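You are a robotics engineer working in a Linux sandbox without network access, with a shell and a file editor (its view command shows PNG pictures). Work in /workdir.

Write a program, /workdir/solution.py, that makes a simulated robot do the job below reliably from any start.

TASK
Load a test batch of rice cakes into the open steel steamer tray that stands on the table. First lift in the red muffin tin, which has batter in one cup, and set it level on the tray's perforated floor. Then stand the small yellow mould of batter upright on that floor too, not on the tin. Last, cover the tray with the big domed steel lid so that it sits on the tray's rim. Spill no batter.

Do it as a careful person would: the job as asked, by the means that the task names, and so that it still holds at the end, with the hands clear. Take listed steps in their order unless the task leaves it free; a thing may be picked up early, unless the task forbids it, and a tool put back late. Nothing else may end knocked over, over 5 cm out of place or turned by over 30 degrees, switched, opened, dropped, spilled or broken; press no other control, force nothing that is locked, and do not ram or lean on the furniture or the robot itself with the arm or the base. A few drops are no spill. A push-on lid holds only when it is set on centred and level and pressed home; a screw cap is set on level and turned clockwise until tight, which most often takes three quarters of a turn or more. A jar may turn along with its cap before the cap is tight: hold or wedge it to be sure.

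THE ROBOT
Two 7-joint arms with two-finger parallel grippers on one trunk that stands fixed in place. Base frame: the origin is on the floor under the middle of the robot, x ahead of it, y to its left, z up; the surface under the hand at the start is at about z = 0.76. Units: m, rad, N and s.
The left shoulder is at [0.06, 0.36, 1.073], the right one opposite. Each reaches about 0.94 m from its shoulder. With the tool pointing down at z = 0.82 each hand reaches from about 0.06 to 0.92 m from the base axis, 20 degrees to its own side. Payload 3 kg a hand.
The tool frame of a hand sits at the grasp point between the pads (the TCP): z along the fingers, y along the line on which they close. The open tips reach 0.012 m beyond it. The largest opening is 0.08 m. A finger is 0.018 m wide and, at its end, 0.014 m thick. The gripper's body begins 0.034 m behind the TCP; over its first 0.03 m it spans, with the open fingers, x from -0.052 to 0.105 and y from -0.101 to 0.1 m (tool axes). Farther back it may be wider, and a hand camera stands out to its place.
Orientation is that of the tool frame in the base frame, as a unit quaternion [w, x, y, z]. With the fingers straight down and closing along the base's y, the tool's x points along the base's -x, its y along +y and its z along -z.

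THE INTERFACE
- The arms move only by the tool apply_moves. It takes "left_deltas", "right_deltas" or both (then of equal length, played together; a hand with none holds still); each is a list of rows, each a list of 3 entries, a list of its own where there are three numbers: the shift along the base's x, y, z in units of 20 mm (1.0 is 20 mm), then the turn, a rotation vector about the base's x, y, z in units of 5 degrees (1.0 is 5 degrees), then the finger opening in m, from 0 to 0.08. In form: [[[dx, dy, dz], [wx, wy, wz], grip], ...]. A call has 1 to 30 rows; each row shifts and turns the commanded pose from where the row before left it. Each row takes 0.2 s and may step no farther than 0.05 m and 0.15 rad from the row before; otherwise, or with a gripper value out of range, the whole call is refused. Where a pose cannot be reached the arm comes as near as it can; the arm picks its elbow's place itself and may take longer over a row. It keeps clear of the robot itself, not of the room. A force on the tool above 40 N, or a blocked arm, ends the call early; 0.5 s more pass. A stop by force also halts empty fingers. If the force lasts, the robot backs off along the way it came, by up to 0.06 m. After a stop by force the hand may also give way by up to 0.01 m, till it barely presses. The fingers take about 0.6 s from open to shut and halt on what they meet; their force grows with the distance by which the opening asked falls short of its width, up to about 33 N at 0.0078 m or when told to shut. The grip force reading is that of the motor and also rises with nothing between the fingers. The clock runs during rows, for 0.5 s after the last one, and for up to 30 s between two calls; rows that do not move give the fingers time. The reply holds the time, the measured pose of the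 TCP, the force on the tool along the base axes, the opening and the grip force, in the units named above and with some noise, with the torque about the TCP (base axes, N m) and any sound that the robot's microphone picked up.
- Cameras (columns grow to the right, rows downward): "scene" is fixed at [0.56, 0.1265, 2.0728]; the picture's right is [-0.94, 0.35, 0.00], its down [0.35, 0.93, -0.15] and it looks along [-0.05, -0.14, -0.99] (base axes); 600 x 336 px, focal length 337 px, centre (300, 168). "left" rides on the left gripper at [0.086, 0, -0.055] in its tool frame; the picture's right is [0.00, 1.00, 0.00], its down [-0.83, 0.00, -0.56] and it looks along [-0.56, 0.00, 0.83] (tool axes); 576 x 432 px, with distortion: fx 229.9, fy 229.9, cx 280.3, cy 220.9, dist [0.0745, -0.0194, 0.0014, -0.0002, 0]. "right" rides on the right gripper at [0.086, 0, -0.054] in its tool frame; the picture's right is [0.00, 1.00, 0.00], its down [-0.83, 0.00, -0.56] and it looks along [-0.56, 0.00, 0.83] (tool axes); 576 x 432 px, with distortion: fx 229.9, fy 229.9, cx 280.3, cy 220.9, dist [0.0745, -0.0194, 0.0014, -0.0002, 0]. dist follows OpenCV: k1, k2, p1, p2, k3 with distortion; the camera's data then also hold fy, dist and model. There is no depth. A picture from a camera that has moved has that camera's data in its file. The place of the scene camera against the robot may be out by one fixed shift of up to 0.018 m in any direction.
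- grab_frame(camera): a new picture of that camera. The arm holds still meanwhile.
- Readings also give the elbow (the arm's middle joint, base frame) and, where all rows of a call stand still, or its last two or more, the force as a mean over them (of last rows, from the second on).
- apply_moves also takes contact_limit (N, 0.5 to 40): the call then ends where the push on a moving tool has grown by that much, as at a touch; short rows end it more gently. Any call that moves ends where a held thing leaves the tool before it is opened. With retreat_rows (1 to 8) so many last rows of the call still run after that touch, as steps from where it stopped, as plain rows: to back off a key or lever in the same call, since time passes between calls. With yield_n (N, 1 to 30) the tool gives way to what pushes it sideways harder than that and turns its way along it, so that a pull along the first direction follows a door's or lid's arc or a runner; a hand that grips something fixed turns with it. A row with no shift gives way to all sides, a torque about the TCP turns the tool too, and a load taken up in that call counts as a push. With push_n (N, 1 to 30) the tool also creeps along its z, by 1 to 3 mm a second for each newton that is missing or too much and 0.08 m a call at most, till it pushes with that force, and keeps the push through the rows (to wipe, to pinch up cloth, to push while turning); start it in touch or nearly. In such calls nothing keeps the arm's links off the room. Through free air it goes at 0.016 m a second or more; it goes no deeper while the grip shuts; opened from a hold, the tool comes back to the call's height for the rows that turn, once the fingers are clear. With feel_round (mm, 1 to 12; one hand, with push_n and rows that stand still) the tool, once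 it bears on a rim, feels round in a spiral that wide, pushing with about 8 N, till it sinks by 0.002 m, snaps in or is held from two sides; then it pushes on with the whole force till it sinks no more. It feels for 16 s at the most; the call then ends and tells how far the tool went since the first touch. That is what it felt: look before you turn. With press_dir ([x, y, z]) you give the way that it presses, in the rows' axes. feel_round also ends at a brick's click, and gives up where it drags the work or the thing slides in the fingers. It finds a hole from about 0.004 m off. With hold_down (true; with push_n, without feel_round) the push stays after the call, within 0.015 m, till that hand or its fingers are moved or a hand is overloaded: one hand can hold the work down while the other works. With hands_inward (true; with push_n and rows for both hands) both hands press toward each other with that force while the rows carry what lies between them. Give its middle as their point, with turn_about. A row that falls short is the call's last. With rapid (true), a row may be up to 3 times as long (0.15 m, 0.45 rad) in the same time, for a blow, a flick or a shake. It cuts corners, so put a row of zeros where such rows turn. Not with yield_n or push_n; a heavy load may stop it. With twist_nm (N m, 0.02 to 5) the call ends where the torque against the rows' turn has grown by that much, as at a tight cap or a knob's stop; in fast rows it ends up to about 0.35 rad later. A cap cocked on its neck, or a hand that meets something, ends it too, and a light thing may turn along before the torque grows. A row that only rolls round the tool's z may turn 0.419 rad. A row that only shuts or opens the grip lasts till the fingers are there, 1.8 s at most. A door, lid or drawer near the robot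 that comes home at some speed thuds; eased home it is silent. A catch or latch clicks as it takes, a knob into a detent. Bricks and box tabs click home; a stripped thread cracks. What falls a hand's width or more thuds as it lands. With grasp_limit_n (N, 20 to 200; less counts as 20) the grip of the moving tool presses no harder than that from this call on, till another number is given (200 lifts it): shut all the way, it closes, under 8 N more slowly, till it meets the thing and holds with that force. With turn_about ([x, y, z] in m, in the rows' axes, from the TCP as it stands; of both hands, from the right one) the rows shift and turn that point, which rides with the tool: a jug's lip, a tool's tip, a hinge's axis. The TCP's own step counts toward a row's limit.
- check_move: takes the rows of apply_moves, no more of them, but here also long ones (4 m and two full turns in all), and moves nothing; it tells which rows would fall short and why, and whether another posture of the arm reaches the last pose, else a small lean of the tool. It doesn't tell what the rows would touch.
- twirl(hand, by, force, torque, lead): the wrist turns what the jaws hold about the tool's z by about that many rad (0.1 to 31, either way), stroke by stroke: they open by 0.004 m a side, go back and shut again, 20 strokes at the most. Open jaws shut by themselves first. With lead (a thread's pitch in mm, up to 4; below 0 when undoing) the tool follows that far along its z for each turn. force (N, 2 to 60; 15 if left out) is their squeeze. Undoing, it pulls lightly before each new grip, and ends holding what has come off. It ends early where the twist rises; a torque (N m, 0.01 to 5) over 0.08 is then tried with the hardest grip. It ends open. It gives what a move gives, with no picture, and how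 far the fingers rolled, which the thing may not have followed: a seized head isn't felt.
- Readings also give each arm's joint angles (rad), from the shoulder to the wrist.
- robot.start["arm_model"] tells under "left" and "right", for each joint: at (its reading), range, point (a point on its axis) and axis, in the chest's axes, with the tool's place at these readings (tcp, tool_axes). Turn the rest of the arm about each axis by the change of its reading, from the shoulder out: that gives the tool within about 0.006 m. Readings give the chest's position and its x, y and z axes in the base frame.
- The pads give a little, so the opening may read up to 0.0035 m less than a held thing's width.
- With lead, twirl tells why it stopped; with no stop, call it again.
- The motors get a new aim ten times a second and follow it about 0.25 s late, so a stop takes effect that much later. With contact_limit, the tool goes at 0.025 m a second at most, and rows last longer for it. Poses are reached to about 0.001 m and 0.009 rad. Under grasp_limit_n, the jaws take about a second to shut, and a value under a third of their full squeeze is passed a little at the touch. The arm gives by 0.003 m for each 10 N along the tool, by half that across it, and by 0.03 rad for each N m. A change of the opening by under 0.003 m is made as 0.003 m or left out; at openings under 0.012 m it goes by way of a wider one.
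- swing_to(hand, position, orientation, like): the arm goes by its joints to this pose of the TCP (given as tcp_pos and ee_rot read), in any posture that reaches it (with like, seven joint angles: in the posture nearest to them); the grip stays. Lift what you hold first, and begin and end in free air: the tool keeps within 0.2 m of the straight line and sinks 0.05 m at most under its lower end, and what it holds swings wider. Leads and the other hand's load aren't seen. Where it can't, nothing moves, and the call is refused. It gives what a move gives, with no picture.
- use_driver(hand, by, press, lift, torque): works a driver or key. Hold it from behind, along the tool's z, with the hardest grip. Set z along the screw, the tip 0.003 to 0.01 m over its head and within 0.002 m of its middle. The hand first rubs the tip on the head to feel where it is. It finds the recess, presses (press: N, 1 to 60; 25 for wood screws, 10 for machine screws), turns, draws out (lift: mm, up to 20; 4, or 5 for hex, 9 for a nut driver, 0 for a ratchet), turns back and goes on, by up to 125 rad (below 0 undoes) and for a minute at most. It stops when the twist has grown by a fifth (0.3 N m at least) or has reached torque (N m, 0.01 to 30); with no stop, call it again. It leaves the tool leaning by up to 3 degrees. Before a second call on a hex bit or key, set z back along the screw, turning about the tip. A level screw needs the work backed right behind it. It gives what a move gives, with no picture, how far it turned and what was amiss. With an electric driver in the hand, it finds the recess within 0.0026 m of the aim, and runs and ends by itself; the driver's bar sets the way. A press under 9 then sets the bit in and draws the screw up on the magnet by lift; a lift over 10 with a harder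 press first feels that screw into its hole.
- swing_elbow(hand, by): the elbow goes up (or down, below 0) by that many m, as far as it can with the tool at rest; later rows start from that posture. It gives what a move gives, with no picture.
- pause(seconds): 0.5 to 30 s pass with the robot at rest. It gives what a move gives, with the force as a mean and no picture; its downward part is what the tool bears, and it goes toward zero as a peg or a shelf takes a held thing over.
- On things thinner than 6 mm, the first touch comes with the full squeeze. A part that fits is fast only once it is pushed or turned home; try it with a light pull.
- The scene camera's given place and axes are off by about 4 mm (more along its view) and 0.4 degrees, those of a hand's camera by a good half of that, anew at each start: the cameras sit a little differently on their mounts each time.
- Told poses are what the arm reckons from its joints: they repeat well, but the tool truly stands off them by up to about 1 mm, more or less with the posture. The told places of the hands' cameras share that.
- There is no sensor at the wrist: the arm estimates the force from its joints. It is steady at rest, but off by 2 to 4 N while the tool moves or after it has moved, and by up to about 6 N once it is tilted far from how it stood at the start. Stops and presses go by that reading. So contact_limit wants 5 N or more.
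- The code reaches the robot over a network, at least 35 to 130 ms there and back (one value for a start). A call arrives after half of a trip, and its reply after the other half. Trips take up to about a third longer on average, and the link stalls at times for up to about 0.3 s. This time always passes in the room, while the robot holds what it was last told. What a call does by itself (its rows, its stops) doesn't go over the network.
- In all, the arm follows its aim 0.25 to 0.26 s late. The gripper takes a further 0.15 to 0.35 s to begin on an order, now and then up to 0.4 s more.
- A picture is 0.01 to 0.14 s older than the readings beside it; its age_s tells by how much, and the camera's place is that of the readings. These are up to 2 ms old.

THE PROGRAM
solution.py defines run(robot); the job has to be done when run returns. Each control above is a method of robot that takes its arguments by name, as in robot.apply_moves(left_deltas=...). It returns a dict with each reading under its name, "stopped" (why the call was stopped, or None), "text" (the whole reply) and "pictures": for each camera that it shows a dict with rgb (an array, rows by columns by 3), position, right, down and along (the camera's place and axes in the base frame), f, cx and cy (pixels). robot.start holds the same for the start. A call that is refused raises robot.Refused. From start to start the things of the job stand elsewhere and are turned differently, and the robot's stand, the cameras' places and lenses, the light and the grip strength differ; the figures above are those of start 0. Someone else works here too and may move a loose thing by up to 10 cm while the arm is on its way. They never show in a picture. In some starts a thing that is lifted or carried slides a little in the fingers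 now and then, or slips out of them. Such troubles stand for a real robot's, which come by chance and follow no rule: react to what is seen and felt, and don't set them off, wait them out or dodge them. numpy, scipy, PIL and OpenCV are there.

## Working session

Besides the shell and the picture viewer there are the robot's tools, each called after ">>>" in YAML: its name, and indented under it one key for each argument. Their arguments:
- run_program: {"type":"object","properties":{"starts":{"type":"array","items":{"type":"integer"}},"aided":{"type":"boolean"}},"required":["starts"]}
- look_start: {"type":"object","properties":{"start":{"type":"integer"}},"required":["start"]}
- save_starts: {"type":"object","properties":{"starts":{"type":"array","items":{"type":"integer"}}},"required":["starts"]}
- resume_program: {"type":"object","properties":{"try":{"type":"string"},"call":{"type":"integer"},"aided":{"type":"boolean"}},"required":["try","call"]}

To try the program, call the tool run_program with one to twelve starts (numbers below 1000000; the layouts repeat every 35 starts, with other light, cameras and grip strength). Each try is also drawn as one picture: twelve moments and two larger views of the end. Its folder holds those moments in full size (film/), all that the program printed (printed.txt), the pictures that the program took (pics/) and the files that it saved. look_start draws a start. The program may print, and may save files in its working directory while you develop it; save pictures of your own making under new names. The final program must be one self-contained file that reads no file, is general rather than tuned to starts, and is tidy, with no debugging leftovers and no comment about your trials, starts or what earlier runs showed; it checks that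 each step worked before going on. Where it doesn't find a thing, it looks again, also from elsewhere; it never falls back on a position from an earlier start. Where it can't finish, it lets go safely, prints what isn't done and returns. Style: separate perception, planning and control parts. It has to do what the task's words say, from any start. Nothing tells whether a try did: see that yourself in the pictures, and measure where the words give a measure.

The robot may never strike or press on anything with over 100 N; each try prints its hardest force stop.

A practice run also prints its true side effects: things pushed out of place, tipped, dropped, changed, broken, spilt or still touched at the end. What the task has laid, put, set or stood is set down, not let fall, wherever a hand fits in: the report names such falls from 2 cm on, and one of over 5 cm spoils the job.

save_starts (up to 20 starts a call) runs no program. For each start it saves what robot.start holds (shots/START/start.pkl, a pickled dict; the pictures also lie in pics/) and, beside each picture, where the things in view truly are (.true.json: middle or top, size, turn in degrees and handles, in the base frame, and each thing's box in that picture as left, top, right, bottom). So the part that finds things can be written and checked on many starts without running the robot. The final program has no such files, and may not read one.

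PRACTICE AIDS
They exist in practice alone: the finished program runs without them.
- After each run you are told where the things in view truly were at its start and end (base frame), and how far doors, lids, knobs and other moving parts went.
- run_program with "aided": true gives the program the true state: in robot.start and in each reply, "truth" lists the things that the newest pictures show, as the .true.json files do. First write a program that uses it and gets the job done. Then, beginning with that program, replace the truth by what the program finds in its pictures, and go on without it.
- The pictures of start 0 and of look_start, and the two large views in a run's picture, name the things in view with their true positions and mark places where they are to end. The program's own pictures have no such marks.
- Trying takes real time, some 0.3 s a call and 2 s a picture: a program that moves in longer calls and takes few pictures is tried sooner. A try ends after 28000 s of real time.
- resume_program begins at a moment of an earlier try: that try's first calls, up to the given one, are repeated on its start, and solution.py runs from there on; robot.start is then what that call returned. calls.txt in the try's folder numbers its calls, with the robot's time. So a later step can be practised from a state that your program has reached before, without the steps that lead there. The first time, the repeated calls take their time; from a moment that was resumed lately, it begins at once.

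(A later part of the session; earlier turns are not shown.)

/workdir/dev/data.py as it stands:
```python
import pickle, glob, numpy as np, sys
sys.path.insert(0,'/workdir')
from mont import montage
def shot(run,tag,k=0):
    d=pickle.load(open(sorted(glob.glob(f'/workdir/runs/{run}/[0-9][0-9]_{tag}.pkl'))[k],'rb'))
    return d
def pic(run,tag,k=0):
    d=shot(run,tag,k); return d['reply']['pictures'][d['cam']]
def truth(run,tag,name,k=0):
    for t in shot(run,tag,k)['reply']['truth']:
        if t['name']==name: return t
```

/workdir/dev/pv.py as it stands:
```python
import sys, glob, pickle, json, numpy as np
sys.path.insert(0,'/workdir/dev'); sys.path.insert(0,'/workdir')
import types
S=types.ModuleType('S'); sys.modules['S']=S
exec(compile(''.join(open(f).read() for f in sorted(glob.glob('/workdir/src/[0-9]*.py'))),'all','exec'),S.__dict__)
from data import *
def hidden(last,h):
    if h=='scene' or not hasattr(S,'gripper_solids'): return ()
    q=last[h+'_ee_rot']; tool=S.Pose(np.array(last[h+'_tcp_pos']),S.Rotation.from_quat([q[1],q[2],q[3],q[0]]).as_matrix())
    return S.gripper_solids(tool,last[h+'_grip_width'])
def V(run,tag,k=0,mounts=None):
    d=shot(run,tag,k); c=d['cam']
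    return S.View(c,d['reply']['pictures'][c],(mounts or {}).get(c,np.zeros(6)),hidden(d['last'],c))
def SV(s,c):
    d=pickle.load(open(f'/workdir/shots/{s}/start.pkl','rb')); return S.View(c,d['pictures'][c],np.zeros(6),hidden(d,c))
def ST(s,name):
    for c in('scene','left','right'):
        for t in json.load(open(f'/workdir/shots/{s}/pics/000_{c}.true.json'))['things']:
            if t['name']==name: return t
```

View /workdir/pics/m_021.png

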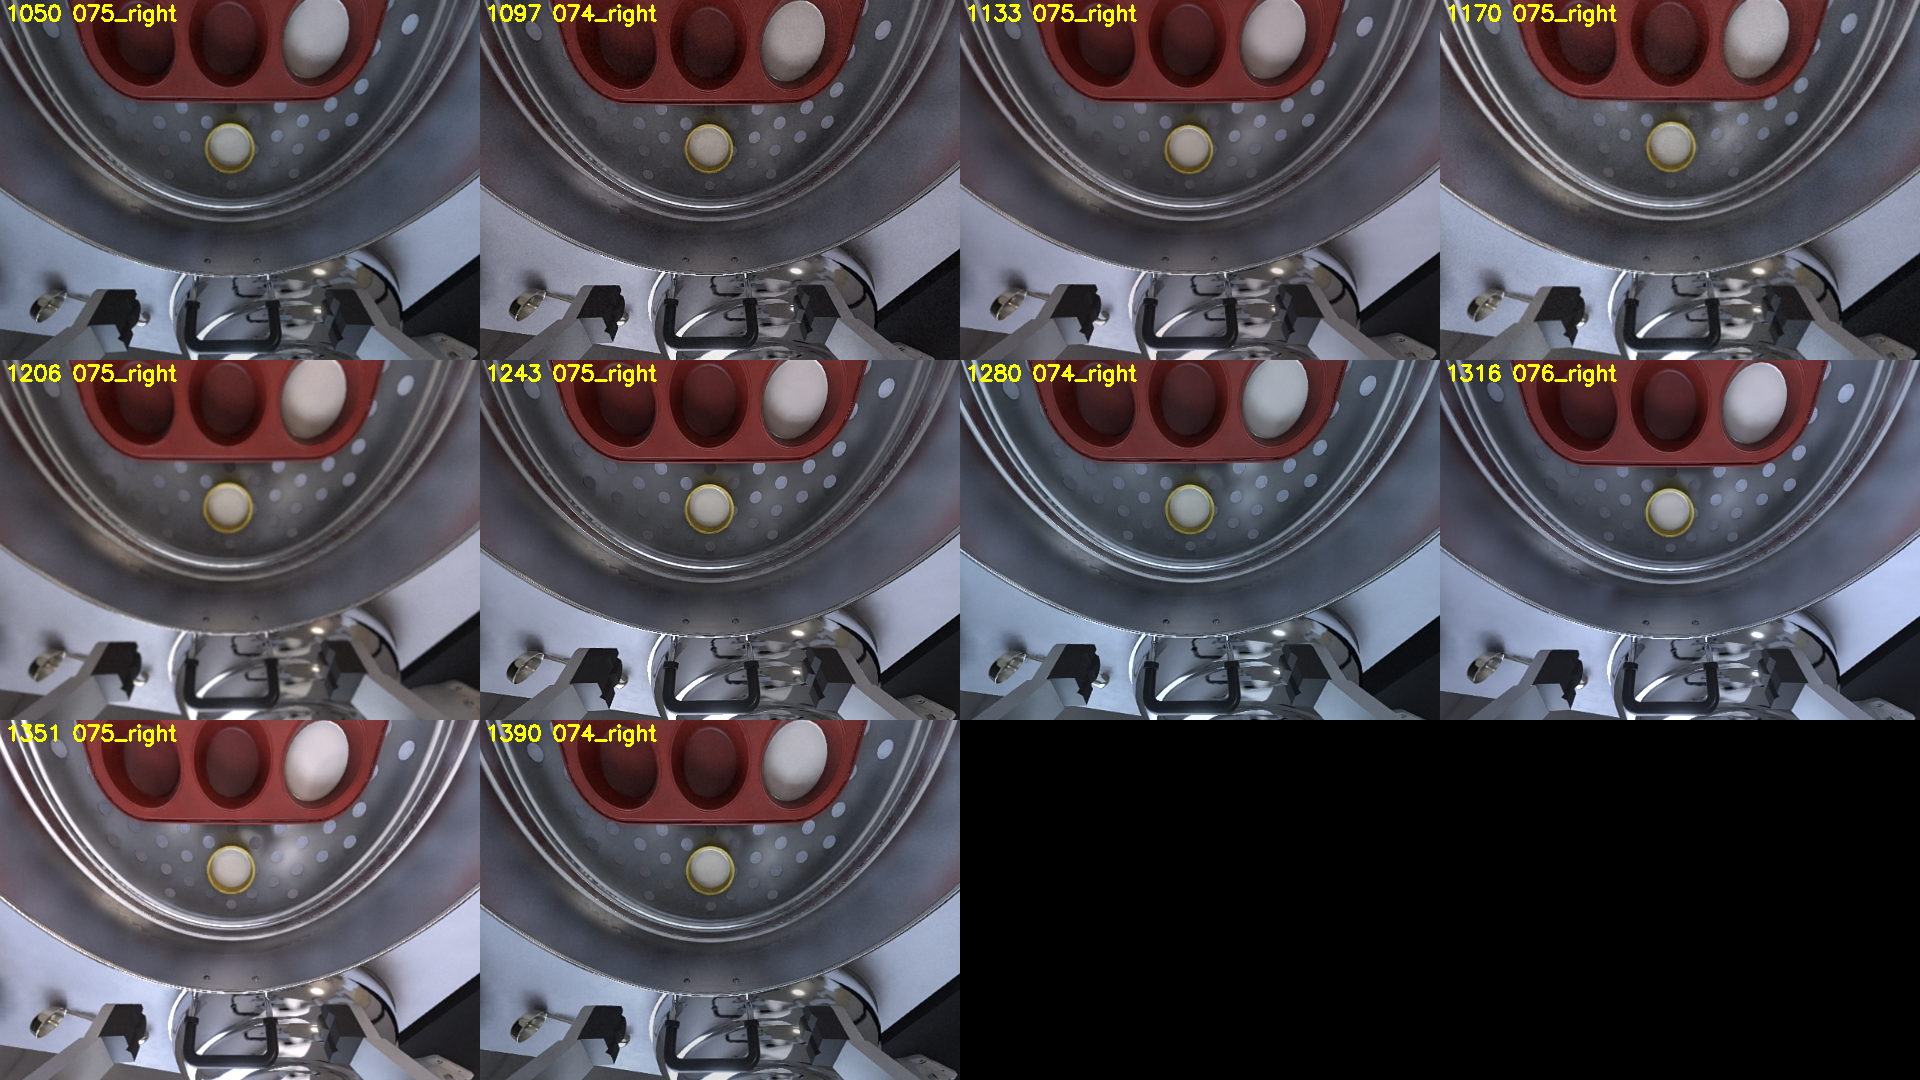

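```bash
cd /workdir; cat src/3_outline.py
```

```text
# --- Fitting a known outline to the edges in pictures ---

@dataclass(frozen=True)
class Shape:
    """What a thing looks like.

    cue(view) is an image in which the thing is higher than its surroundings, by
    about contrast. outline(eye) gives points on its silhouette and tangents that
    run counterclockwise round it, for a camera at eye; all in the thing's frame.
    """
    cue: Callable
    contrast: float
    outline: Callable


@dataclass(frozen=True)
class Fit:
    pose: Pose
    support: float


@dataclass(frozen=True)
class Edges:
    """Outline points, the edge pixels found for them, and how clear those are."""
    view: View
    points: np.ndarray
    pixels: np.ndarray
    normals: np.ndarray
    weights: np.ndarray

    def misses(self, pose):
        return ((self.view.project(pose.apply(self.points)) - self.pixels) * self.normals).sum(axis=1)


def find_edges(shape, pose, view, cue, reach):
    """Looks across the outline, up to reach to either side, for the steepest fall of the cue."""
    points, tangents = shape.outline(pose.inverse().apply(view.pose.p))
    seen = view.sees(pose.apply(points))
    points, tangents = points[seen], tangents[seen]
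    pixels = view.project(pose.apply(points))
    normals = unit(view.project(pose.apply(points + 0.001 * tangents)) - pixels)[:, ::-1] * [-1, 1]
    span = np.maximum(reach * view.focal[0] / np.linalg.norm(pose.apply(points) - view.pose.p, axis=1), 2.0)
    steps = np.arange(-30, 30.1, 0.5)
    across = pixels[:, None] + steps[:, None] * normals[:, None]
    fall = -ndimage.gaussian_filter1d(view.sample(cue, across), 1.6, axis=1, order=1) * 6 / shape.contrast
    fall *= ndimage.minimum_filter1d(view.sample(view.clear, across) > 0.99, 9, axis=1)
    nearness = np.clip(1 - (steps / (1.5 * span[:, None])) ** 2, 0, 1)
    best = np.argmax((np.sqrt(np.maximum(fall, 0)) * nearness)[:, 1:-1], axis=1) + 1
    before, peak, after = (fall[np.arange(len(points)), best + k] for k in (-1, 0, 1))
    found = pixels + (steps[best] + 0.5 * peak_offset(before, peak, after))[:, None] * normals
    return Edges(view, points, found, normals, np.clip(peak, 0, 1))


def fit_outline(shape, guess, views, freedom, reaches=(0.008, 0.004, 0.002, 0.002), camera_sigma=0.0005):
    """The pose near guess whose outline lies on the views' edges.

    freedom holds how far the pose is likely to be off, as in Pose.nudged. The
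    fit's support is the share of the outline in view that lies on clear edges.
    """
    cues = [shape.cue(view) for view in views]
    x = np.zeros(6 + 3 * len(views))

    def poses(x):
        pose = guess.nudged(x[:6] * freedom)
        return [pose.shifted(camera_sigma * camera_error) for camera_error in x[6:].reshape(-1, 3)]

    def residuals(x, edges):
        misses = np.concatenate([found.misses(pose) for found, pose in zip(edges, poses(x))]) / 0.7
        weights = np.concatenate([found.weights for found in edges])
        return np.concatenate([x, weights * np.sign(misses) * np.sqrt(2 * np.log1p(misses ** 2))])

    for reach in reaches:
        edges = [find_edges(shape, pose, view, cue, reach) for pose, view, cue in zip(poses(x), views, cues)]
        x = optimize.least_squares(residuals, x, args=(edges,), max_nfev=20).x
    on_edge = np.concatenate([(np.abs(found.misses(pose)) < 1.5) & (found.weights > 0.35)
                              for found, pose in zip(edges, poses(x))])
    return Fit(guess.nudged(x[:6] * freedom), on_edge.sum() / max(len(on_edge), 30))


ON_A_SURFACE = np.array([0.01, 0.01, 0.0003, 0.0, 0.0, 0.1])
ANY_WAY = np.array([0.006, 0.006, 0.006, 0.04, 0.04, 0.04])


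# --- The tin: a red rectangle with round corners ---

def tin_distance(points):
    """How far points, in the tin's frame, lie outside its edge as seen from above."""
    beyond = np.abs(points[..., :2]) - (TIN_HALF - TIN_CORNER)
    return np.linalg.norm(np.maximum(beyond, 0), axis=-1) + np.minimum(beyond.max(axis=-1), 0) - TIN_CORNER


def tin_edge():
    """Points round the tin's edge, at the height of its underside, and the outward directions there."""
    rays = heading(np.linspace(0, 2 * np.pi, 96, endpoint=False))
    points = 0.2 * rays
    for _ in range(8):
        points -= tin_distance(points)[:, None] * rays
    core = np.append(TIN_HALF - TIN_CORNER, 0)
    return points, unit(points - np.clip(points, -core, core))


def tin_outline(eye):
    """Seen at a flat angle the glossy tin looks grey, so those parts are left out."""
    points, outward = tin_edge()
    points = points + TIN_HEIGHT * UP
    steep = unit(eye - points)[:, 2] > 0.55
    return points[steep], np.cross(UP, outward[steep])


TIN_SHAPE = Shape(lambda view: np.tanh(view.redness() / 0.5), 0.5, tin_outline)


def spot_tin(view):
    """Rough poses of level red patches of the tin's shape."""
    grid = Grid(TABLE_Z + TIN_HEIGHT, 0.005)
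    redness, seen = view.from_above(view.redness(), grid)
    red = np.float32(np.clip((redness - 0.35) / 0.1, -1, 1) * seen)
    yaws = np.radians(np.arange(0, 180, 6))
    scores = []
    for yaw in yaws:
        distance = tin_distance(grid.offsets(0.17) @ rotation(yaw * UP)[:2, :2])
        inside, outside = (distance < -0.002) & (distance > -0.02), (distance > 0.002) & (distance < 0.02)
        kernel = np.float32(inside / inside.sum() - outside / outside.sum()) / 2
        scores.append(cv2.filter2D(red, -1, kernel, borderType=cv2.BORDER_CONSTANT))
    return [Pose.level(grid.points[i, j], yaws[np.argmax([score[i, j] for score in scores])])
            for i, j in grid.peaks(np.max(scores, axis=0), 0.35, 0.1)[:2]]


def spot_leaning_tin(view, tray):
    """Rough poses of a tin that has fallen against the tray's wall, from outside or from within."""
    red = np.float32(np.clip((view.redness() - 0.35) / 0.1, 0, 1) * view.clear)
    grid = Grid(RIM_Z - 0.025, 0.005, tray.p, RIM_RADIUS + 0.25)
    patch, seen = view.from_above(red, grid)
    share = grid.ring_mean(patch * seen, 0.0, 0.15)
    if share.max() < 0.12:
        return []
    middle = grid.points[share > 0.9 * share.max()].mean(axis=0)
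    points, outward = tin_edge()
    bands = np.stack([points - 0.01 * outward, points + 0.01 * outward])

    def pose_of(x):
        return Pose(middle + 0.1 * x[:3], rotation([x[3], x[4], 0]) @ rotation(x[5] * UP))

    def mismatch(x, image):
        inside, outside = view.sample(image, view.project(pose_of(x).apply(bands)))
        return np.mean(outside - inside)

    soft = cv2.GaussianBlur(red, (0, 0), 4.0)
    hinge = np.cross(UP, heading(bearing(middle - tray.p)))
    starts = [np.array([0, 0, 0, *(lean * hinge[:2]), yaw])
              for lean in (-0.7, -0.4, 0.4, 0.7) for yaw in np.radians(np.arange(0, 180, 15))]
    starts.sort(key=lambda x: mismatch(x, soft))
    best = min((optimize.minimize(mismatch, x, args=(soft,), method="Powell", options={"maxfev": 600})
                for x in starts[:6]), key=lambda result: result.fun)
    return [pose_of(best.x) @ Pose.level(-TIN_HEIGHT * UP)]


# --- The mould: a small yellow ring round pale batter ---

def mould_outline(eye):
    outward = heading(np.linspace(0, 2 * np.pi, 60, endpoint=False))
    top, foot = MOULD_RADIUS * outward + MOULD_HEIGHT * UP, MOULD_FOOT_RADIUS * outward
    tangents = np.cross(UP, outward)
    wall_hidden = ((eye - top) * np.cross(tangents, top - foot)).sum(axis=1) < 0
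    return top[wall_hidden], tangents[wall_hidden]


MOULD_SHAPE = Shape(View.yellowness, 0.4, mould_outline)


def spot_mould(view):
    """Rough poses of level yellow rings of the mould's size."""
    grid = Grid(TABLE_Z + MOULD_HEIGHT, 0.0015)
    yellowness, seen = view.from_above(view.yellowness(), grid)
    yellow = cv2.GaussianBlur(yellowness, (0, 0), 1.0)
    rays = heading(np.linspace(0, 2 * np.pi, 24, endpoint=False))
    rises = [np.clip(grid.beside(yellow, (MOULD_RADIUS - 0.003) * ray)
                     - grid.beside(yellow, (MOULD_RADIUS + 0.012) * ray), -0.1, 0.3) / 0.3 for ray in rays]
    pale = grid.ring_mean(yellow, 0.022, MOULD_RADIUS) > grid.ring_mean(yellow, 0.0, 0.012)
    score = cv2.GaussianBlur(np.mean(rises, axis=0), (0, 0), 2.0) * (pale & ndimage.binary_erosion(seen, iterations=12))
    return [Pose.level(grid.points[i, j]) for i, j in grid.peaks(score, 0.4, 0.03)[:3]]


# --- The lid: a large circle with a black bow handle above its middle ---

def handle_axis():
    """Points along the middle of the lid's handle, from foot to foot, and its direction there."""
    bend = np.linspace(0, np.pi / 2, 7)[1:-1]
    half = np.vstack([
        np.linspace([BAR_HALF, 0, -LEG_LENGTH], [BAR_HALF, 0, -BAR_BEND], 10),
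        [BAR_HALF - BAR_BEND, 0, -BAR_BEND] + BAR_BEND * heading(bend)[:, [0, 2, 1]],
        np.linspace([BAR_HALF - BAR_BEND, 0, 0], [0.0015, 0, 0], 10)])
    points = np.vstack([half, half[::-1] * [-1, 1, 1]])
    return points, unit(np.gradient(points, axis=0))


HANDLE_AXIS, HANDLE_ALONG = handle_axis()


def handle_outline(eye):
    aside = BAR_RADIUS * unit(np.cross(HANDLE_AXIS - eye, HANDLE_ALONG))
    points, tangents = np.vstack([HANDLE_AXIS + aside, HANDLE_AXIS - aside]), np.vstack([HANDLE_ALONG, -HANDLE_ALONG])
    passes = np.linalg.norm(np.cross(unit(points - eye)[:, None], HANDLE_AXIS - eye), axis=2).min(axis=1)
    uncovered = passes > 0.93 * BAR_RADIUS
    return points[uncovered], tangents[uncovered]


LID_SHAPE = Shape(lambda view: -view.brightness(), 0.4, handle_outline)


def spot_lid_circles(view, tray):
    """Circles of the lid's size on the table, the tray's own left out."""
    grid = Grid(TABLE_Z + SKIRT_HEIGHT, 0.004)
    image, seen = view.from_above(cv2.GaussianBlur(view.brightness(), (0, 0), 0.8), grid)
    slopes = np.stack(np.gradient(image), axis=-1) * ndimage.binary_erosion(seen, iterations=2)[..., None]
    score = np.zeros_like(image)
    rays = heading(np.linspace(0, 2 * np.pi, 60, endpoint=False))
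    for ray in rays:
        across, along = np.abs(slopes @ ray[:2]), np.abs(slopes @ np.cross(UP, ray)[:2])
        edge = cv2.dilate(np.float32(np.clip((across - 2 * along) / 0.08, 0, 1)), np.ones((2, 2)))
        score += grid.beside(edge, LID_RADIUS * ray) / len(rays)
    score[level_distance(grid.points, tray.p) < RIM_RADIUS + 0.7 * LID_RADIUS] = 0
    return [Fit(Pose.level(grid.points[i, j]), score[i, j]) for i, j in grid.peaks(score, 0.15, 0.04)[:3]]


def spot_handle(views, around, reach, yaws):
    """The level pose, within reach of a point, at which the lid's handle looks darkest."""
    places = Grid(around[2], 0.003, around, reach).points.reshape(-1, 1, 3)
    brightness = [cv2.GaussianBlur(view.brightness(), (0, 0), 1.0) for view in views]
    turns = [rotation(yaw * UP) for yaw in yaws]
    scores = np.array([sum(dark_bar_score(view, image, places + HANDLE_AXIS[::2] @ turn.T, HANDLE_ALONG[::2] @ turn.T)
                           for view, image in zip(views, brightness)) for turn in turns]) / len(views)
    k, place = np.unravel_index(np.argmax(scores), scores.shape)
    return Fit(Pose(places[place, 0], turns[k]), scores[k, place])


def spot_lid(view, tray):
    """The rough pose of the lid on the table: a circle with the handle over its middle."""
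    options = []
    for circle in spot_lid_circles(view, tray):
        handle = spot_handle([view], at_height(circle.pose.p, LID_ON_TABLE_Z), 0.03, np.radians(np.arange(0, 180, 7.5)))
        if handle.support > 0.15:
            options.append(Fit(handle.pose, circle.support + handle.support))
    return max(options, key=lambda fit: fit.support).pose if options else None


def measure_lid(views, guess, freedom, reach):
    """The lid's pose from close views of its handle, if that lies within reach of the guess."""
    rough = spot_handle(views, guess.p, reach, guess.yaw + np.radians(np.arange(-20, 21, 5)))
    fit = fit_outline(LID_SHAPE, rough.pose, views, freedom)
    return fit.pose if fit.support > 0.65 else None


def measure_held_lid(pinched, own_view, side_view):
    """How the lid hangs in the fingers, given its pose had it not slid since the grip.

    The view from the side shows its slide and pitch; the hand's own, its roll about the bar.
    """
    lid = pinched
    for view, freedom, camera_sigma in ((side_view, [0.003, 0, 0.008, 0, 0.02, 0], 0.0007),
                                        (own_view, [0, 0, 0, 0.02, 0, 0], 0.002)):
        fit = fit_outline(LID_SHAPE, lid, [view], np.array(freedom), (0.012, 0.006, 0.003, 0.002), camera_sigma)
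        if fit.support > 0.6:
            lid = fit.pose
    return lid


# --- Finding the tin and the mould ---

def best_fit(shape, guesses, view, freedom):
    best = max((fit_outline(shape, guess, [view], freedom) for guess in guesses),
               key=lambda fit: fit.support, default=None)
    return best.pose if best and best.support > 0.8 else None


def standing(poses, tray, near):
    """The poses set on the table or the tray's floor; if near is given, only those close to it."""
    return [pose.at_height(FLOOR_Z if in_tray(pose, tray) else TABLE_Z) for pose in poses
            if near is None or level_distance(pose.p, near.p) < 0.2]


def find_mould(view, tray, near=None):
    return best_fit(MOULD_SHAPE, standing(spot_mould(view), tray, near), view, ON_A_SURFACE)


def find_tin(view, tray, near=None):
    if near is not None and not near.is_level:
        return best_fit(TIN_SHAPE, [near], view, 3 * ANY_WAY)
    level = best_fit(TIN_SHAPE, standing(spot_tin(view), tray, near), view, ON_A_SURFACE)
    return level or best_fit(TIN_SHAPE, spot_leaning_tin(view, tray), view, 3 * ANY_WAY)
```

```bash
cd /workdir; cat src/4_plan.py src/5_control.py
```

```text
# ----------------------------------------------------------------------------
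# Planning
# ----------------------------------------------------------------------------

SHOULDERS = {"left": np.array([0.06, 0.36, 1.073]), "right": np.array([0.06, -0.36, 1.073])}
OUTWARD = {"left": 1, "right": -1}
CAMERA_IN_TOOL = np.array([0.086, 0.0, -0.054])
EASY_REACH = 0.78
HOVER_Z = 1.01
LID_LEAN = np.radians(45)
LID_HOVER_Z = LID_SEATED_Z + SKIRT_HEIGHT + 0.021
LID_CARRY_Z = TRAY_HANDLE_Z + 0.035 + LID_DEPTH


def tool_pose(point, yaw, lean=0.0):
    """The tool pointing down, its camera behind it as seen along yaw, its tips leaning ahead."""
    return Pose(np.asarray(point, float), rotation(yaw * UP) @ rotation([0, -lean, 0]) @ TOOL_DOWN)


def tool_yaw(pose):
    """The tool's yaw, counted so that it never jumps within the wrist's range."""
    middle = np.radians(30)
    return wrap(bearing(pose.R[:, 1]) - np.pi / 2 - middle) + middle


def camera_at(point, yaw, lean=0.0):
    tool = tool_pose(point, yaw, lean)
    return tool.shifted(-tool.R @ CAMERA_IN_TOOL)


def straight_path(start, end, count):
    """Poses from start to end in equal steps, turning the way the wrist can."""
    swing = tool_yaw(end) - tool_yaw(start)
    rest = Rotation.from_matrix((rotation(swing * UP) @ start.R).T @ end.R).as_rotvec()
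    return [Pose(start.p + s * (end.p - start.p), rotation(s * swing * UP) @ start.R @ rotation(s * rest))
            for s in np.linspace(0, 1, count + 1)]


def toward_tray(side, tray):
    return bearing(tray.p - SHOULDERS[side])


# --- Where to look from ---

def survey_poses(side, tray):
    """Poses from which a hand's camera overlooks its half of the table, and the tray once that is known."""
    out = OUTWARD[side]
    poses = [camera_at([0.36, 0.23 * out, 1.25], 0.0, np.radians(-19)),
             camera_at([0.52, 0.36 * out, 1.28], np.radians(-35 * out), np.radians(-25)),
             camera_at([0.40, 0.45 * out, 1.25], np.radians(-70 * out), np.radians(-15))]
    return poses if tray is None else poses + [watch_pose(side, tray)]


def watch_pose(side, tray):
    """Out of the other hand's way, with the tray's floor in view."""
    yaw = toward_tray(side, tray) - OUTWARD[side] * np.radians(45)
    return camera_at(at_height(tray.p, 1.25) - 0.42 * heading(yaw), yaw)


def calibration_poses(side, tray):
    """Close views of the tray's floor from different directions."""
    ahead = toward_tray(side, tray)
    if side == "left":
        return [camera_at(at_height(tray.p, 1.15) - 0.27 * heading(ahead), ahead), watch_pose(side, tray)]
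    return [camera_at(at_height(tray.p, 1.09) - 0.15 * heading(yaw) - 0.03 * heading(ahead), yaw)
            for yaw in ahead + np.radians([-50, 70])]


def broadside_pose(tray):
    """The right hand's camera looks across the lid's handle, past the left hand, over the tray."""
    yaw = toward_tray("left", tray) + np.radians(100)
    return camera_at(at_height(tray.p, LID_HOVER_Z + 0.042) - 0.29 * heading(yaw), yaw, np.radians(42))


def handle_view_poses(grasp):
    """To either side behind the grasp, where the bar and both legs of the handle show."""
    back = grasp.shifted(0.07 * UP - 0.06 * heading(tool_yaw(grasp)))
    return [back.shifted(aside * grasp.R[:, 1]) for aside in (0.11, -0.11)]


# --- The tin and the mould ---

@dataclass(frozen=True, eq=False)
class Transfer:
    """The tool's poses for moving a dish, in their order, and the dish's pose after that."""
    side: str
    far_look: Pose
    near_look: Pose
    grasp: Pose
    lifted: Pose
    arrival: Pose
    release: Pose
    goal: Pose

    def waypoints(self):
        return [self.far_look, self.near_look, self.grasp, self.lifted, self.arrival, self.release]


def hand_clearance(tool, tray, lid):
    """The level gap between the gripper's body and the tray's wall, its handles or the lid."""
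    body = tool.apply([(x, y, 0) for x in np.linspace(-0.052, 0.105, 7) for y in np.linspace(-0.1, 0.1, 9)])
    beyond_wall = level_distance(body, tray.p) - RIM_RADIUS
    if in_tray(tool, tray):
        return np.min(-beyond_wall)
    return min(beyond_wall.min(), level_distance(body, lid.p).min() - LID_RADIUS,
               level_distance(body[:, None], tray_handles(tray)).min() - 0.02)


def carry_height(dish, grasp, release, tray, lid):
    """Just over the tray's rim, unless the way passes a handle or the lid."""
    way = np.linspace(grasp.p, release.p, 20)
    top = RIM_Z
    if level_distance(way[:, None], tray_handles(tray)).min() < dish.radius + 0.025:
        top = TRAY_HANDLE_Z + 0.008
    if level_distance(way, lid.p).min() < dish.radius + 0.16:
        top = max(top, LID_ON_TABLE_Z - 0.04)
    return top + dish.grip_height + 0.035


def drawn_into_reach(side, point, along, most):
    """The point slid along a direction, by no more than most, till the hand reaches it with ease."""
    options = point + np.outer(np.linspace(-most, most, 15), along)
    excess = np.maximum(level_distance(options, SHOULDERS[side]) - EASY_REACH, 0)
    return options[np.argmin(excess + 0.01 * level_distance(options, point))]


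def tin_goal(side, tray, places):
    """Across the tray and off its middle, which leaves room for the mould on the left."""
    left = tray.R[:, 0] * np.sign(tray.R[1, 0])
    along = np.cross(left, UP)
    point = drawn_into_reach(side, at_height(tray.p, FLOOR_Z) - 0.033 * left, along, 0.028)
    return Pose.level(point, bearing(along))


def mould_goal(side, tray, places):
    """Beside the tin, on the side with more room, with yaw pointing away from the tray's middle."""
    tin = places["tin"]
    aside = tin.R[:, 1] * np.sign(tin.R[:, 1] @ (tray.p - tin.p))
    out = (tin.p - tray.p) @ aside + TIN_HALF[1] + 0.02 + MOULD_RADIUS
    point = drawn_into_reach(side, at_height(tray.p, FLOOR_Z) + out * aside, tin.R[:, 0], 0.05)
    return Pose.level(point, bearing(point - tray.p))


def tin_is_placed(tin, tray, places):
    edge = tin.apply(tin_edge()[0])
    room = FLOOR_RADIUS - TIN_HALF[1] + abs((tin.p - tray.p) @ tin.R[:, 1])
    on_floor = tin.is_level and tin.p[2] < FLOOR_Z + 0.01 and level_distance(edge, tray.p).max() < FLOOR_RADIUS
    return on_floor and room > 2 * MOULD_RADIUS + 0.06


def mould_is_placed(mould, tray, places):
    gap = tin_distance(places["tin"].inverse().apply(mould.p)) - MOULD_RADIUS
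    return gap > 0.004 and level_distance(mould.p, tray.p) < FLOOR_RADIUS - MOULD_RADIUS - 0.02


@dataclass(frozen=True)
class Dish:
    """A thing that is gripped from above at its middle and set on the tray's floor."""
    name: str
    find: Callable
    goal: Callable
    is_placed: Callable
    radius: float
    symmetry: int           # the number of yaws at which it can be gripped
    grip_height: float      # of the TCP over its underside
    opening: float
    held_widths: tuple
    near_look: tuple        # the TCP's place for the last picture, in the axes of the grasp


# The fingers go into the tin's two empty middle cups and pinch the web between them.
TIN = Dish("tin", find_tin, tin_goal, tin_is_placed, radius=0.15, symmetry=2, grip_height=0.017,
           opening=0.056, held_widths=(0.026, 0.036), near_look=(0.045, 0, -0.09))
MOULD = Dish("mould", find_mould, mould_goal, mould_is_placed, radius=MOULD_RADIUS, symmetry=24, grip_height=0.018,
             opening=0.08, held_widths=(0.045, 0.062), near_look=(0, 0, -0.06))


def plan_transfers(dish, pose, tray, places):
    """The ways to move a dish to its goal, the best first: clear of things, with little turning."""
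    grip_point = (dish.grip_height + (0 if pose.is_level else 0.003)) * UP
    options = []
    for side in ("right", "left"):
        goal = dish.goal(side, tray, places)
        release = goal @ tool_pose(grip_point, 0.0)
        for k in range(dish.symmetry):
            grasp = pose @ tool_pose(grip_point, 2 * np.pi * k / dish.symmetry)
            if not np.radians(-100) < tool_yaw(grasp) - bearing(grasp.p - SHOULDERS[side]) < np.radians(130):
                continue
            cramped = max(0.045 - hand_clearance(grasp, tray, places["lid"]), 0)
            too_near = level_distance(grasp.p, SHOULDERS[side]) < 0.285
            cost = 100 * cramped + abs(tool_yaw(grasp) - tool_yaw(release)) + 2 * (side == "left") + 4 * too_near
            height = carry_height(dish, grasp, release, tray, places["lid"])
            upright = tool_pose(grasp.p, tool_yaw(grasp))
            options.append((cost, Transfer(
                side, upright @ Pose.level((0.03, 0, -0.23)), grasp @ Pose.level(dish.near_look), grasp,
                upright.at_height(height), release.at_height(height), release, goal)))
    return [transfer for _, transfer in sorted(options, key=lambda option: option[0])]


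# --- The lid ---

def lid_grasp(lid, tray):
    """The fingers pinch the middle of the bar, leaning along it toward the tray, for reach."""
    ahead = toward_tray("left", tray) - np.radians(15)
    return tool_pose(lid.p, ahead + wrap(2 * (lid.yaw - ahead)) / 2, LID_LEAN)


def lid_escape(lid, tray):
    """The least level shift that takes the lid out from under the tray's handles."""
    places = Grid(lid.p[2], 0.005, lid.p, 0.16).points.reshape(-1, 3)
    lack = sum(np.maximum(LID_RADIUS + need - distance, 0) for need, distance in (
        (0.03, level_distance(places[:, None], tray_handles(tray)).min(axis=1)),
        (RIM_RADIUS + 0.01, level_distance(places, tray.p)),
        (0.16, level_distance(places, SHOULDERS["left"]))))
    return places[np.argmin(10 * lack + level_distance(places, lid.p))] - lid.p


def lid_arrival(tray):
    return tool_pose(at_height(tray.p, LID_CARRY_Z), toward_tray("left", tray), LID_LEAN)


def lid_correction(lid):
    """A lid whose skirt rests on the rim is high on that side, so it belongs farther toward its low side."""
    return 0.004 * unit(at_height(lid.R[:, 2], 0)) * (lid.tilt > np.radians(1))


def skirt_middle(lid):
    return lid.apply([0, 0, -LID_DEPTH])


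def lid_is_seated(lid, tray):
    """With its skirt resting on the rim instead of inside it, the lid stands higher and askew."""
    return (abs(lid.p[2] - LID_SEATED_Z) < 0.003 and lid.tilt < np.radians(1.6)
            and level_distance(lid.p, tray.p) < 0.011)


# ----------------------------------------------------------------------------
# Control
# ----------------------------------------------------------------------------

class Setback(Exception):
    """A step did not work; it may be tried again."""


@dataclass(frozen=True)
class Pace:
    """The longest shift and turn of one row."""
    shift: float
    turn: float


FREE = Pace(0.04, 0.12)
NEAR = Pace(0.02, 0.08)
CARRY = Pace(0.017, 0.06)
GENTLE = Pace(0.008, 0.02)
FEEL = Pace(0.004, 0.02)
ROWS_A_CALL = 30
ROUGHLY = 0.08
TOUCH_FORCE = 8


class Arms:
    """Both arms, with the readings that they share."""

    def __init__(self, robot):
        self.robot = robot
        self.readings = robot.start
        self.by_side = {side: Arm(self, side) for side in SHOULDERS}

    def __getitem__(self, side):
        return self.by_side[side]

    def __iter__(self):
        return iter(self.by_side.values())

    def other(self, side):
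        return self["left" if side == "right" else "right"]

    def call(self, control, **arguments):
        try:
            self.readings = getattr(self.robot, control)(**arguments)
        except self.robot.Refused as refusal:
            raise Setback(f"the robot refused a move: {refusal}") from refusal
        return self.readings["stopped"]


class Arm:
    def __init__(self, arms, side):
        self.arms = arms
        self.side = side
        self.opening = 0.08
        self.opening_before_grip = 0.08
        self.trail = []
        self.mount_error = np.zeros(6)
        self.first_joints = list(self.reading("joint angles"))

    def reading(self, name):
        return self.arms.readings[f"{self.side}_{name}"]

    @property
    def pose(self):
        w, x, y, z = self.reading("ee_rot")
        return Pose(np.array(self.reading("tcp_pos"), float), Rotation.from_quat([x, y, z, w]).as_matrix())

    @property
    def width(self):
        return self.reading("grip_width")

    @property
    def is_holding(self):
        return self.opening == 0 and self.width > 0.006

    def solids(self):
        return gripper_solids(self.pose, self.width)

    def look(self, hidden=None):
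        picture = self.arms.robot.grab_frame(camera=self.side)["pictures"][self.side]
        return View(self.side, picture, self.mount_error, self.solids() if hidden is None else hidden)

    # --- Moving ---

    def rows(self, poses):
        steps = [start.step_to(end) for start, end in zip(poses, poses[1:])]
        return [[(shift / 0.02).tolist(), (turn / np.radians(5)).tolist(), self.opening] for shift, turn in steps]

    def apply(self, rows, **options):
        return self.arms.call("apply_moves", **{f"{self.side}_deltas": rows}, **options)

    def can_follow(self, waypoints):
        poses = [self.pose]
        for waypoint in waypoints:
            poses += straight_path(poses[-1], waypoint, 3)[1:]
        reply = self.arms.robot.check_move(**{f"{self.side}_deltas": self.rows(poses)})
        return "fall short" not in reply["text"]

    def drive(self, target, pace, **options):
        """Moves straight toward the target with what it holds; gives the reason if it was stopped."""
        held, stop = self.is_holding, None
        shift, turn = self.pose.step_to(target)
        turning = np.linalg.norm(turn) + abs(tool_yaw(target) - tool_yaw(self.pose) - turn[2])
        count = int(max(np.linalg.norm(shift) / pace.shift, turning / pace.turn)) + 1
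        rows = self.rows(straight_path(self.pose, target, count))
        while rows and not stop:
            stop, rows = self.apply(rows[:ROWS_A_CALL], **options), rows[ROWS_A_CALL:]
        if held and not self.is_holding:
            raise Setback("it slipped out of the fingers")
        return stop

    def move(self, target, pace=FREE, within=0.005):
        """Moves to the target and checks that it got there."""
        for _ in range(2):
            stop = self.drive(target, pace)
            if stop:
                raise Setback(f"the {self.side} arm was {stop}")
            shift, turn = self.pose.step_to(target)
            if np.linalg.norm(shift) < within and np.linalg.norm(turn) < 6 * within:
                return
        raise Setback(f"the {self.side} arm fell short")

    def view_from(self, pose):
        """A picture from about this pose; the camera's true place comes with it."""
        self.move(pose, within=ROUGHLY)
        return self.look()

    def feel(self, target):
        """Moves slowly toward the target and stops at a touch; tells whether there was one."""
        return self.drive(target, FEEL, contact_limit=TOUCH_FORCE) is not None

    def withdraw(self):
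        """Draws the open fingers back from a thing, and up over the tray's rim."""
        self.move(self.pose.drawn_back(0.08), NEAR, within=ROUGHLY)
        if self.pose.p[2] < HOVER_Z:
            self.move(self.pose.at_height(HOVER_Z), NEAR, within=ROUGHLY)

    def unwind(self, pose):
        """Takes the empty hand to a pose in free air, with the arm in the posture that it began in."""
        with suppress(Setback):
            self.move(pose, within=ROUGHLY)
        x, y, z, w = Rotation.from_matrix(pose.R).as_quat()
        self.arms.call("swing_to", hand=self.side, position=pose.p.tolist(), orientation=[w, x, y, z],
                       like=self.first_joints)

    # --- Holding ---

    def set_opening(self, opening):
        """A stop by force halts the fingers, so the order is then given again."""
        self.opening = opening
        for _ in range(3):
            if not self.apply(self.rows([self.pose] * 2)):
                break

    def take(self, grasp, widths):
        """Feels its way in along the fingers, shuts them and checks the width of what they hold."""
        self.move(grasp.drawn_back(0.035), NEAR, within=0.003)
        if self.feel(grasp) and np.linalg.norm(grasp.p - self.pose.p) > 0.004:
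            raise Setback("the fingers met something on their way in")
        self.opening_before_grip, self.trail = self.opening, []
        self.set_opening(0.0)
        if not widths[0] < self.width < widths[1]:
            raise Setback(f"the fingers shut to {self.width:.3f} m, which is not the grip that was planned")

    def carry(self, target, pace=CARRY):
        self.trail.append(self.pose)
        self.move(target, pace, within=0.004)

    def lower_to_rest(self, expected):
        """Lowers what is held till it stands, and gives how far over the expected pose that is.

        The force reading is rough, so a touch that comes early has to come again.
        """
        for _ in range(4):
            start_z = self.pose.p[2]
            if not self.feel(expected.shifted(-0.012 * UP)):
                raise Setback("nothing bore it where it was to be set down")
            if self.pose.p[2] < expected.p[2] + 0.004 or start_z - self.pose.p[2] < 0.003:
                break
        return self.pose.p[2] - expected.p[2]

    def let_go(self):
        self.set_opening(self.opening_before_grip)
        self.withdraw()

    def put_back(self):
        """Sets what is held down where it was taken, or else on whatever lies below."""
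        try:
            for pose in self.trail[:0:-1]:
                self.move(pose, CARRY)
            self.lower_to_rest(self.trail[0])
        except Setback:
            if self.is_holding:
                self.lower_to_rest(self.pose.at_height(TABLE_Z + 0.024))

    def get_free(self):
        """After a setback: empties the hand without dropping anything, and takes it out of the way."""
        with suppress(Setback):
            if self.opening == 0 and self.trail:
                self.set_opening(0.0)
                if self.is_holding:
                    self.put_back()
        with suppress(Setback):
            if self.opening == 0:
                self.set_opening(self.opening_before_grip)
            self.withdraw()
```

```bash
cd /workdir; cat build.sh dev/debug.py dev/rep.py dev/dv.py dev/ed.py; cat runs/021_start1206/printed.txt; cat runs/021_start1206/pics/078_right.json
```

```text
#!/bin/bash
cd /workdir; if [ "$1" = debug ]; then cat src/[0-9]*.py dev/debug.py > solution.py; else cat src/[0-9]*.py > solution.py; fi; python -m py_compile solution.py && rm -rf __pycache__ && wc -l solution.py


# ======== DEBUG (not part of the final program) ========
import pickle as _pk, sys as _sys
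_run=run
_LOG=open('log.txt','w'); _print=print
def print(*a):
    _print(*a,file=_LOG,flush=True)
    if a and str(a[0])[:1]!=' ': _print(*[str(x)[:150] for x in a])
class _Spy:
    def __init__(s,r): s.r=r; s.start=r.start; s.Refused=r.Refused; s.n=0; s.seen=set(); s.truth={}; s.last=r.start; s.note(r.start)
    def note(s,rep):
        for t in rep.get('truth') or []:
            if t['name'] not in('spare muffin tin','puto mould','steamer lid','upper steamer tray') or (t['name'].startswith('upper') and 'top' not in t):
                if t['name'] not in s.seen: s.seen.add(t['name']); print('      OTHER',t)
                continue
            key=(t.get('centre') or t.get('top'),t.get('tilt'),t.get('handles'))
            old=s.truth.get(t['name'])
            if old is None or old[0]!=key:
                s.truth[t['name']]=(key,t)
                print('      TRUTH',t['name'][-5:],key,t['yaw'])
    def __getattr__(s,name):
        def f(**kw):
            rep=getattr(s.r,name)(**kw)
            if name=='grab_frame':
                s.n+=1; fr=_sys._getframe(1); tag=[]
                while fr and fr.f_code.co_name!='run': tag.append(fr.f_code.co_name); fr=fr.f_back
                tag='.'.join(t for t in tag[::-1] if t[0]!='<' and t not in('look','view_from','attempt'))
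                print('   PIC',s.n,kw['camera'],tag); s.note(rep)
                _pk.dump(dict(tag=tag,cam=kw['camera'],last={k:v for k,v in s.last.items() if k not in('pictures','text','arm_model')},reply=rep,mounts={h:_JOB[0].arms[h].mount_error for h in SHOULDERS},tray=None if _JOB[0].tray is None else (_JOB[0].tray.p,_JOB[0].tray.R),truth={k:v[1] for k,v in s.truth.items()}),open(f'{s.n:02d}_{tag}.pkl','wb'))
            elif name=='check_move': print('   CHECK',list(kw),rep['text'][:200])
            else:
                s.last=rep; s.note(rep); h='left' if 'left_deltas' in kw or kw.get('hand')=='left' else 'right'
                print(f"   {rep['clock']:.1f} {h[0]} {name if name!='apply_moves' else len(kw[h+'_deltas'])}",rep[h+'_tcp_pos'],'w',rep[h+'_grip_width'],'F',rep[h+'_contact_force'],'q',np.round(rep[h+'_joint angles'],1).tolist(),(rep['stopped'] or '')[:90])
            return rep
        return f
_JOB=[]; _SPY=[]
_init=Job.__init__
def _ji(s,r): _init(s,r); _JOB.append(s)
Job.__init__=_ji
def _fmt(p,name):
    if p is None: return 'None'
    t=_SPY[0].truth.get(name); e=''
    if t:
        t=t[1]; q=np.array(t['handles'][0] if name=='steamer lid' else [*(t.get('centre') or t['top'])[:2],t['foot_top_z'][0] if 'foot_top_z' in t else 0.76]); e=f' ERR {np.round((p.p-q)*1000,1).tolist()}'
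        if name=='steamer lid':
            sk=q+(np.array(t['centre'])-q)*0.218/0.1045; e+=f' skirtERR {np.round((skirt_middle(p)-sk)[:2]*1000,1).tolist()}'
    return f'{np.round(p.p,4).tolist()} yaw {np.degrees(p.yaw):.1f} tilt {np.degrees(p.tilt):.2f} up {np.round(np.degrees(p.R[:2,2]),2).tolist()}{e}'
_fo=fit_outline
def fit_outline(shape,guess,views,*a):
    f=_fo(shape,guess,views,*a); n={id(TIN_SHAPE):'spare muffin tin',id(MOULD_SHAPE):'puto mould',id(LID_SHAPE):'steamer lid'}[id(shape)]
    print('      FIT',n[-5:],len(views),f'sup {f.support:.2f}',_fmt(f.pose,n)); return f
_ft=find_tray
def find_tray(v,*a):
    s=_ft(v,*a); print('      TRAY',s and len(s.holes),_fmt(s and s.pose,'upper steamer tray')); return s
_cal=calibrate
def calibrate(ss):
    t,m=_cal(ss); print('      CAL',_fmt(t,'upper steamer tray'),{k:np.round(v*1000,1).tolist() for k,v in m.items()}); return t,m
_fr=find_rim
def find_rim(v,n):
    p=_fr(v,n); b=_JOB[0].rim_bias.get(v.name,0); print('      RIM',v.name,_fmt(None if p is None else Pose.level(p-b),'upper steamer tray')); return p
_sl=spot_lid
def spot_lid(v,t):
    p=_sl(v,t); print('      SPOTLID',_fmt(p,'steamer lid')); return p
def run(robot):
    _SPY.append(_Spy(robot)); _run(_SPY[0])
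"""Compact report of debug runs: troubles, widths while carrying, moved things, final errors."""
import sys,re,glob
for run in sorted(sum((glob.glob(f'/workdir/runs/{a}*') for a in sys.argv[1:]),[])):
    L=open(run+'/log.txt').read().split('\n'); out=[]; ws=[]; last={}; held=False; t=0; prevF=None; low=[]
    for l in L:
        m=re.match(r'\s+([\d.]+) ([lr]) (\S+) \[(.*?)\] w ([\d.]+) F \[(.*?)\] q \[(.*?)\] ?(.*)',l)
        if m:
            t=float(m[1]); w=float(m[5])
            if 0.006<w<0.034 and w>0.016 and (not ws or abs(ws[-1]-w)>0.0008): ws.append(w)
            if m[8] and 'as much as' not in m[8]: out.append(f'{t} {m[2]} STOP at [{m[4]}] w{w} {m[8][-55:]}')
        elif l.startswith(('While','Not done','Trace')): out.append(f'{t} '+l[:140])
        elif 'FIT' in l:
            s=float(re.search(r'sup ([\d.]+)',l)[1]); last['fit']=l
            if 0.5<s<0.88: low.append(f'{l.split()[2] if l.split()[1] in "rn" else l.split()[1]}:{s}')
        elif 'TRUTH' in l:
            k=l.strip()[6:11]; last.setdefault(k,[]).append((t,l.strip()[11:]))
        elif 'CAL' in l: last['cal']=re.search(r'ERR (\[.*?\])',l)[1] if 'ERR' in l else ''
        elif 'RIM' in l and 'None' in l: low.append('rimNone')
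        elif 'CHECK' in l and 'fall short' in l: low.append('short')
    def P(k,i): 
        try: return eval(last[k][i][1].rsplit(')',1)[0]+')')
        except Exception: return None
    tr=P(' tray',-1); s=f"{run.split('/')[-1]} t={t} tinw={ws} cal={last.get('cal')} {' '.join(low)}"
    if tr:
        import numpy as np; c=np.array(tr[0]); s+=f" trayMoved={np.round((c-P(' tray',0)[0])[:2]*1000).tolist()}"
        for k in('n tin','mould','r lid'):
            p=P(k,-1)
            if p: s+=f" | {k[-5:].strip()} {np.round((np.array(p[0])-c)[:2]*1000).astype(int).tolist()} z{p[0][2]} t{p[1]}"
    print(s)
    for o in out: print('     ',o)
from pv import *
from ov import overlay
import cv2
def load(run,n): return pickle.load(open(glob.glob(f'/workdir/runs/{run}/{n:02d}_*.pkl')[0],'rb'))
def DV(run,n,hide=True,mounts=None):
    d=load(run,n); c=d['cam']; return S.View(c,d['reply']['pictures'][c],(mounts or d['mounts'])[c],hidden(d['last'],c) if hide else ())
def tool(run,n,h):
    last=load(run,n)['last']; q=last[h+'_ee_rot']; return S.Pose(np.array(last[h+'_tcp_pos']),S.Rotation.from_quat([q[1],q[2],q[3],q[0]]).as_matrix())
def lidtruth(run,n):
    t=load(run,n)['truth']['steamer lid']; return S.Pose.level(t['handles'][0],np.radians(t['yaw']))
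def sub(p,pairs):
    p='/workdir/'+p; s=open(p).read()
    for a,b in pairs:
        assert s.count(a)==1,(p,a,s.count(a))
        s=s.replace(a,b)
    open(p,'w').write(s)
def between(p,a,b,new):
    p='/workdir/'+p; s=open(p).read(); i=s.index(a); j=s.index(b,i) if b else len(s)
    open(p,'w').write(s[:i]+new+s[j:])
Done: the tin and the mould stand in the tray, and the lid sits on its rim.
{"position": [0.5775, -0.4457, 1.25], "right": [-0.9404, 0.3399, -0.0075], "down": [0.277, 0.7785, 0.5632], "along": [0.1972, 0.5275, -0.8263], "f": 229.9, "cx": 280.3, "cy": 220.9, "fy": 229.9, "dist": [0.0745, -0.0194, 0.0014, -0.0002, 0], "model": "radial", "age_s": 0.044}
```

```bash
cd /workdir; ./build.sh debug; cat dev/pv.py; ls dev runs
```

```text
1463 solution.py
import sys, glob, pickle, json, numpy as np
sys.path.insert(0,'/workdir/dev'); sys.path.insert(0,'/workdir')
import types
S=types.ModuleType('S'); sys.modules['S']=S
exec(compile(''.join(open(f).read() for f in sorted(glob.glob('/workdir/src/[0-9]*.py'))),'all','exec'),S.__dict__)
from data import *
def hidden(last,h):
    if h=='scene' or not hasattr(S,'gripper_solids'): return ()
    q=last[h+'_ee_rot']; tool=S.Pose(np.array(last[h+'_tcp_pos']),S.Rotation.from_quat([q[1],q[2],q[3],q[0]]).as_matrix())
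    return S.gripper_solids(tool,last[h+'_grip_width'])
def V(run,tag,k=0,mounts=None):
    d=shot(run,tag,k); c=d['cam']
    return S.View(c,d['reply']['pictures'][c],(mounts or {}).get(c,np.zeros(6)),hidden(d['last'],c))
def SV(s,c):
    d=pickle.load(open(f'/workdir/shots/{s}/start.pkl','rb')); return S.View(c,d['pictures'][c],np.zeros(6),hidden(d,c))
def ST(s,name):
    for c in('scene','left','right'):
        for t in json.load(open(f'/workdir/shots/{s}/pics/000_{c}.true.json'))['things']:
            if t['name']==name: return t
dev:
base.py
cam.py
data.py
debug.py
dv.py
e1.py
e2.py
e3.py
e4.py
e5.py
e6.py
ed.py
final_v1.py
kin.py
m21.py
ov.py
pv.py
rep.py
sol_019.py
src_v1
t1.py
t2.py
t3.py
t4.py
t5.py
t6.py
t7.py
t8.py
t9.py
x1.py

runs:
003_start0
004_start0
005_start0
006_start0
007_start24
007_start27
007_start3
007_start7
008_start24
008_start27
008_start3
009_start24
010_start5
011_start5
012_start1
012_start14
012_start17
012_start2
012_start6
012_start9
013_start14
014_start14
015_start14
016_start14
017_start14
018_start14
019_start10
019_start11
019_start19
019_start23
019_start24
019_start27
019_start28
019_start3
019_start31
019_start4
019_start7
019_start8
020_start27
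020_start7
021_start1050
021_start1097
021_start1133
021_start1170
021_start1206
021_start1243
021_start1280
021_start1316
021_start1351
021_start1390
```

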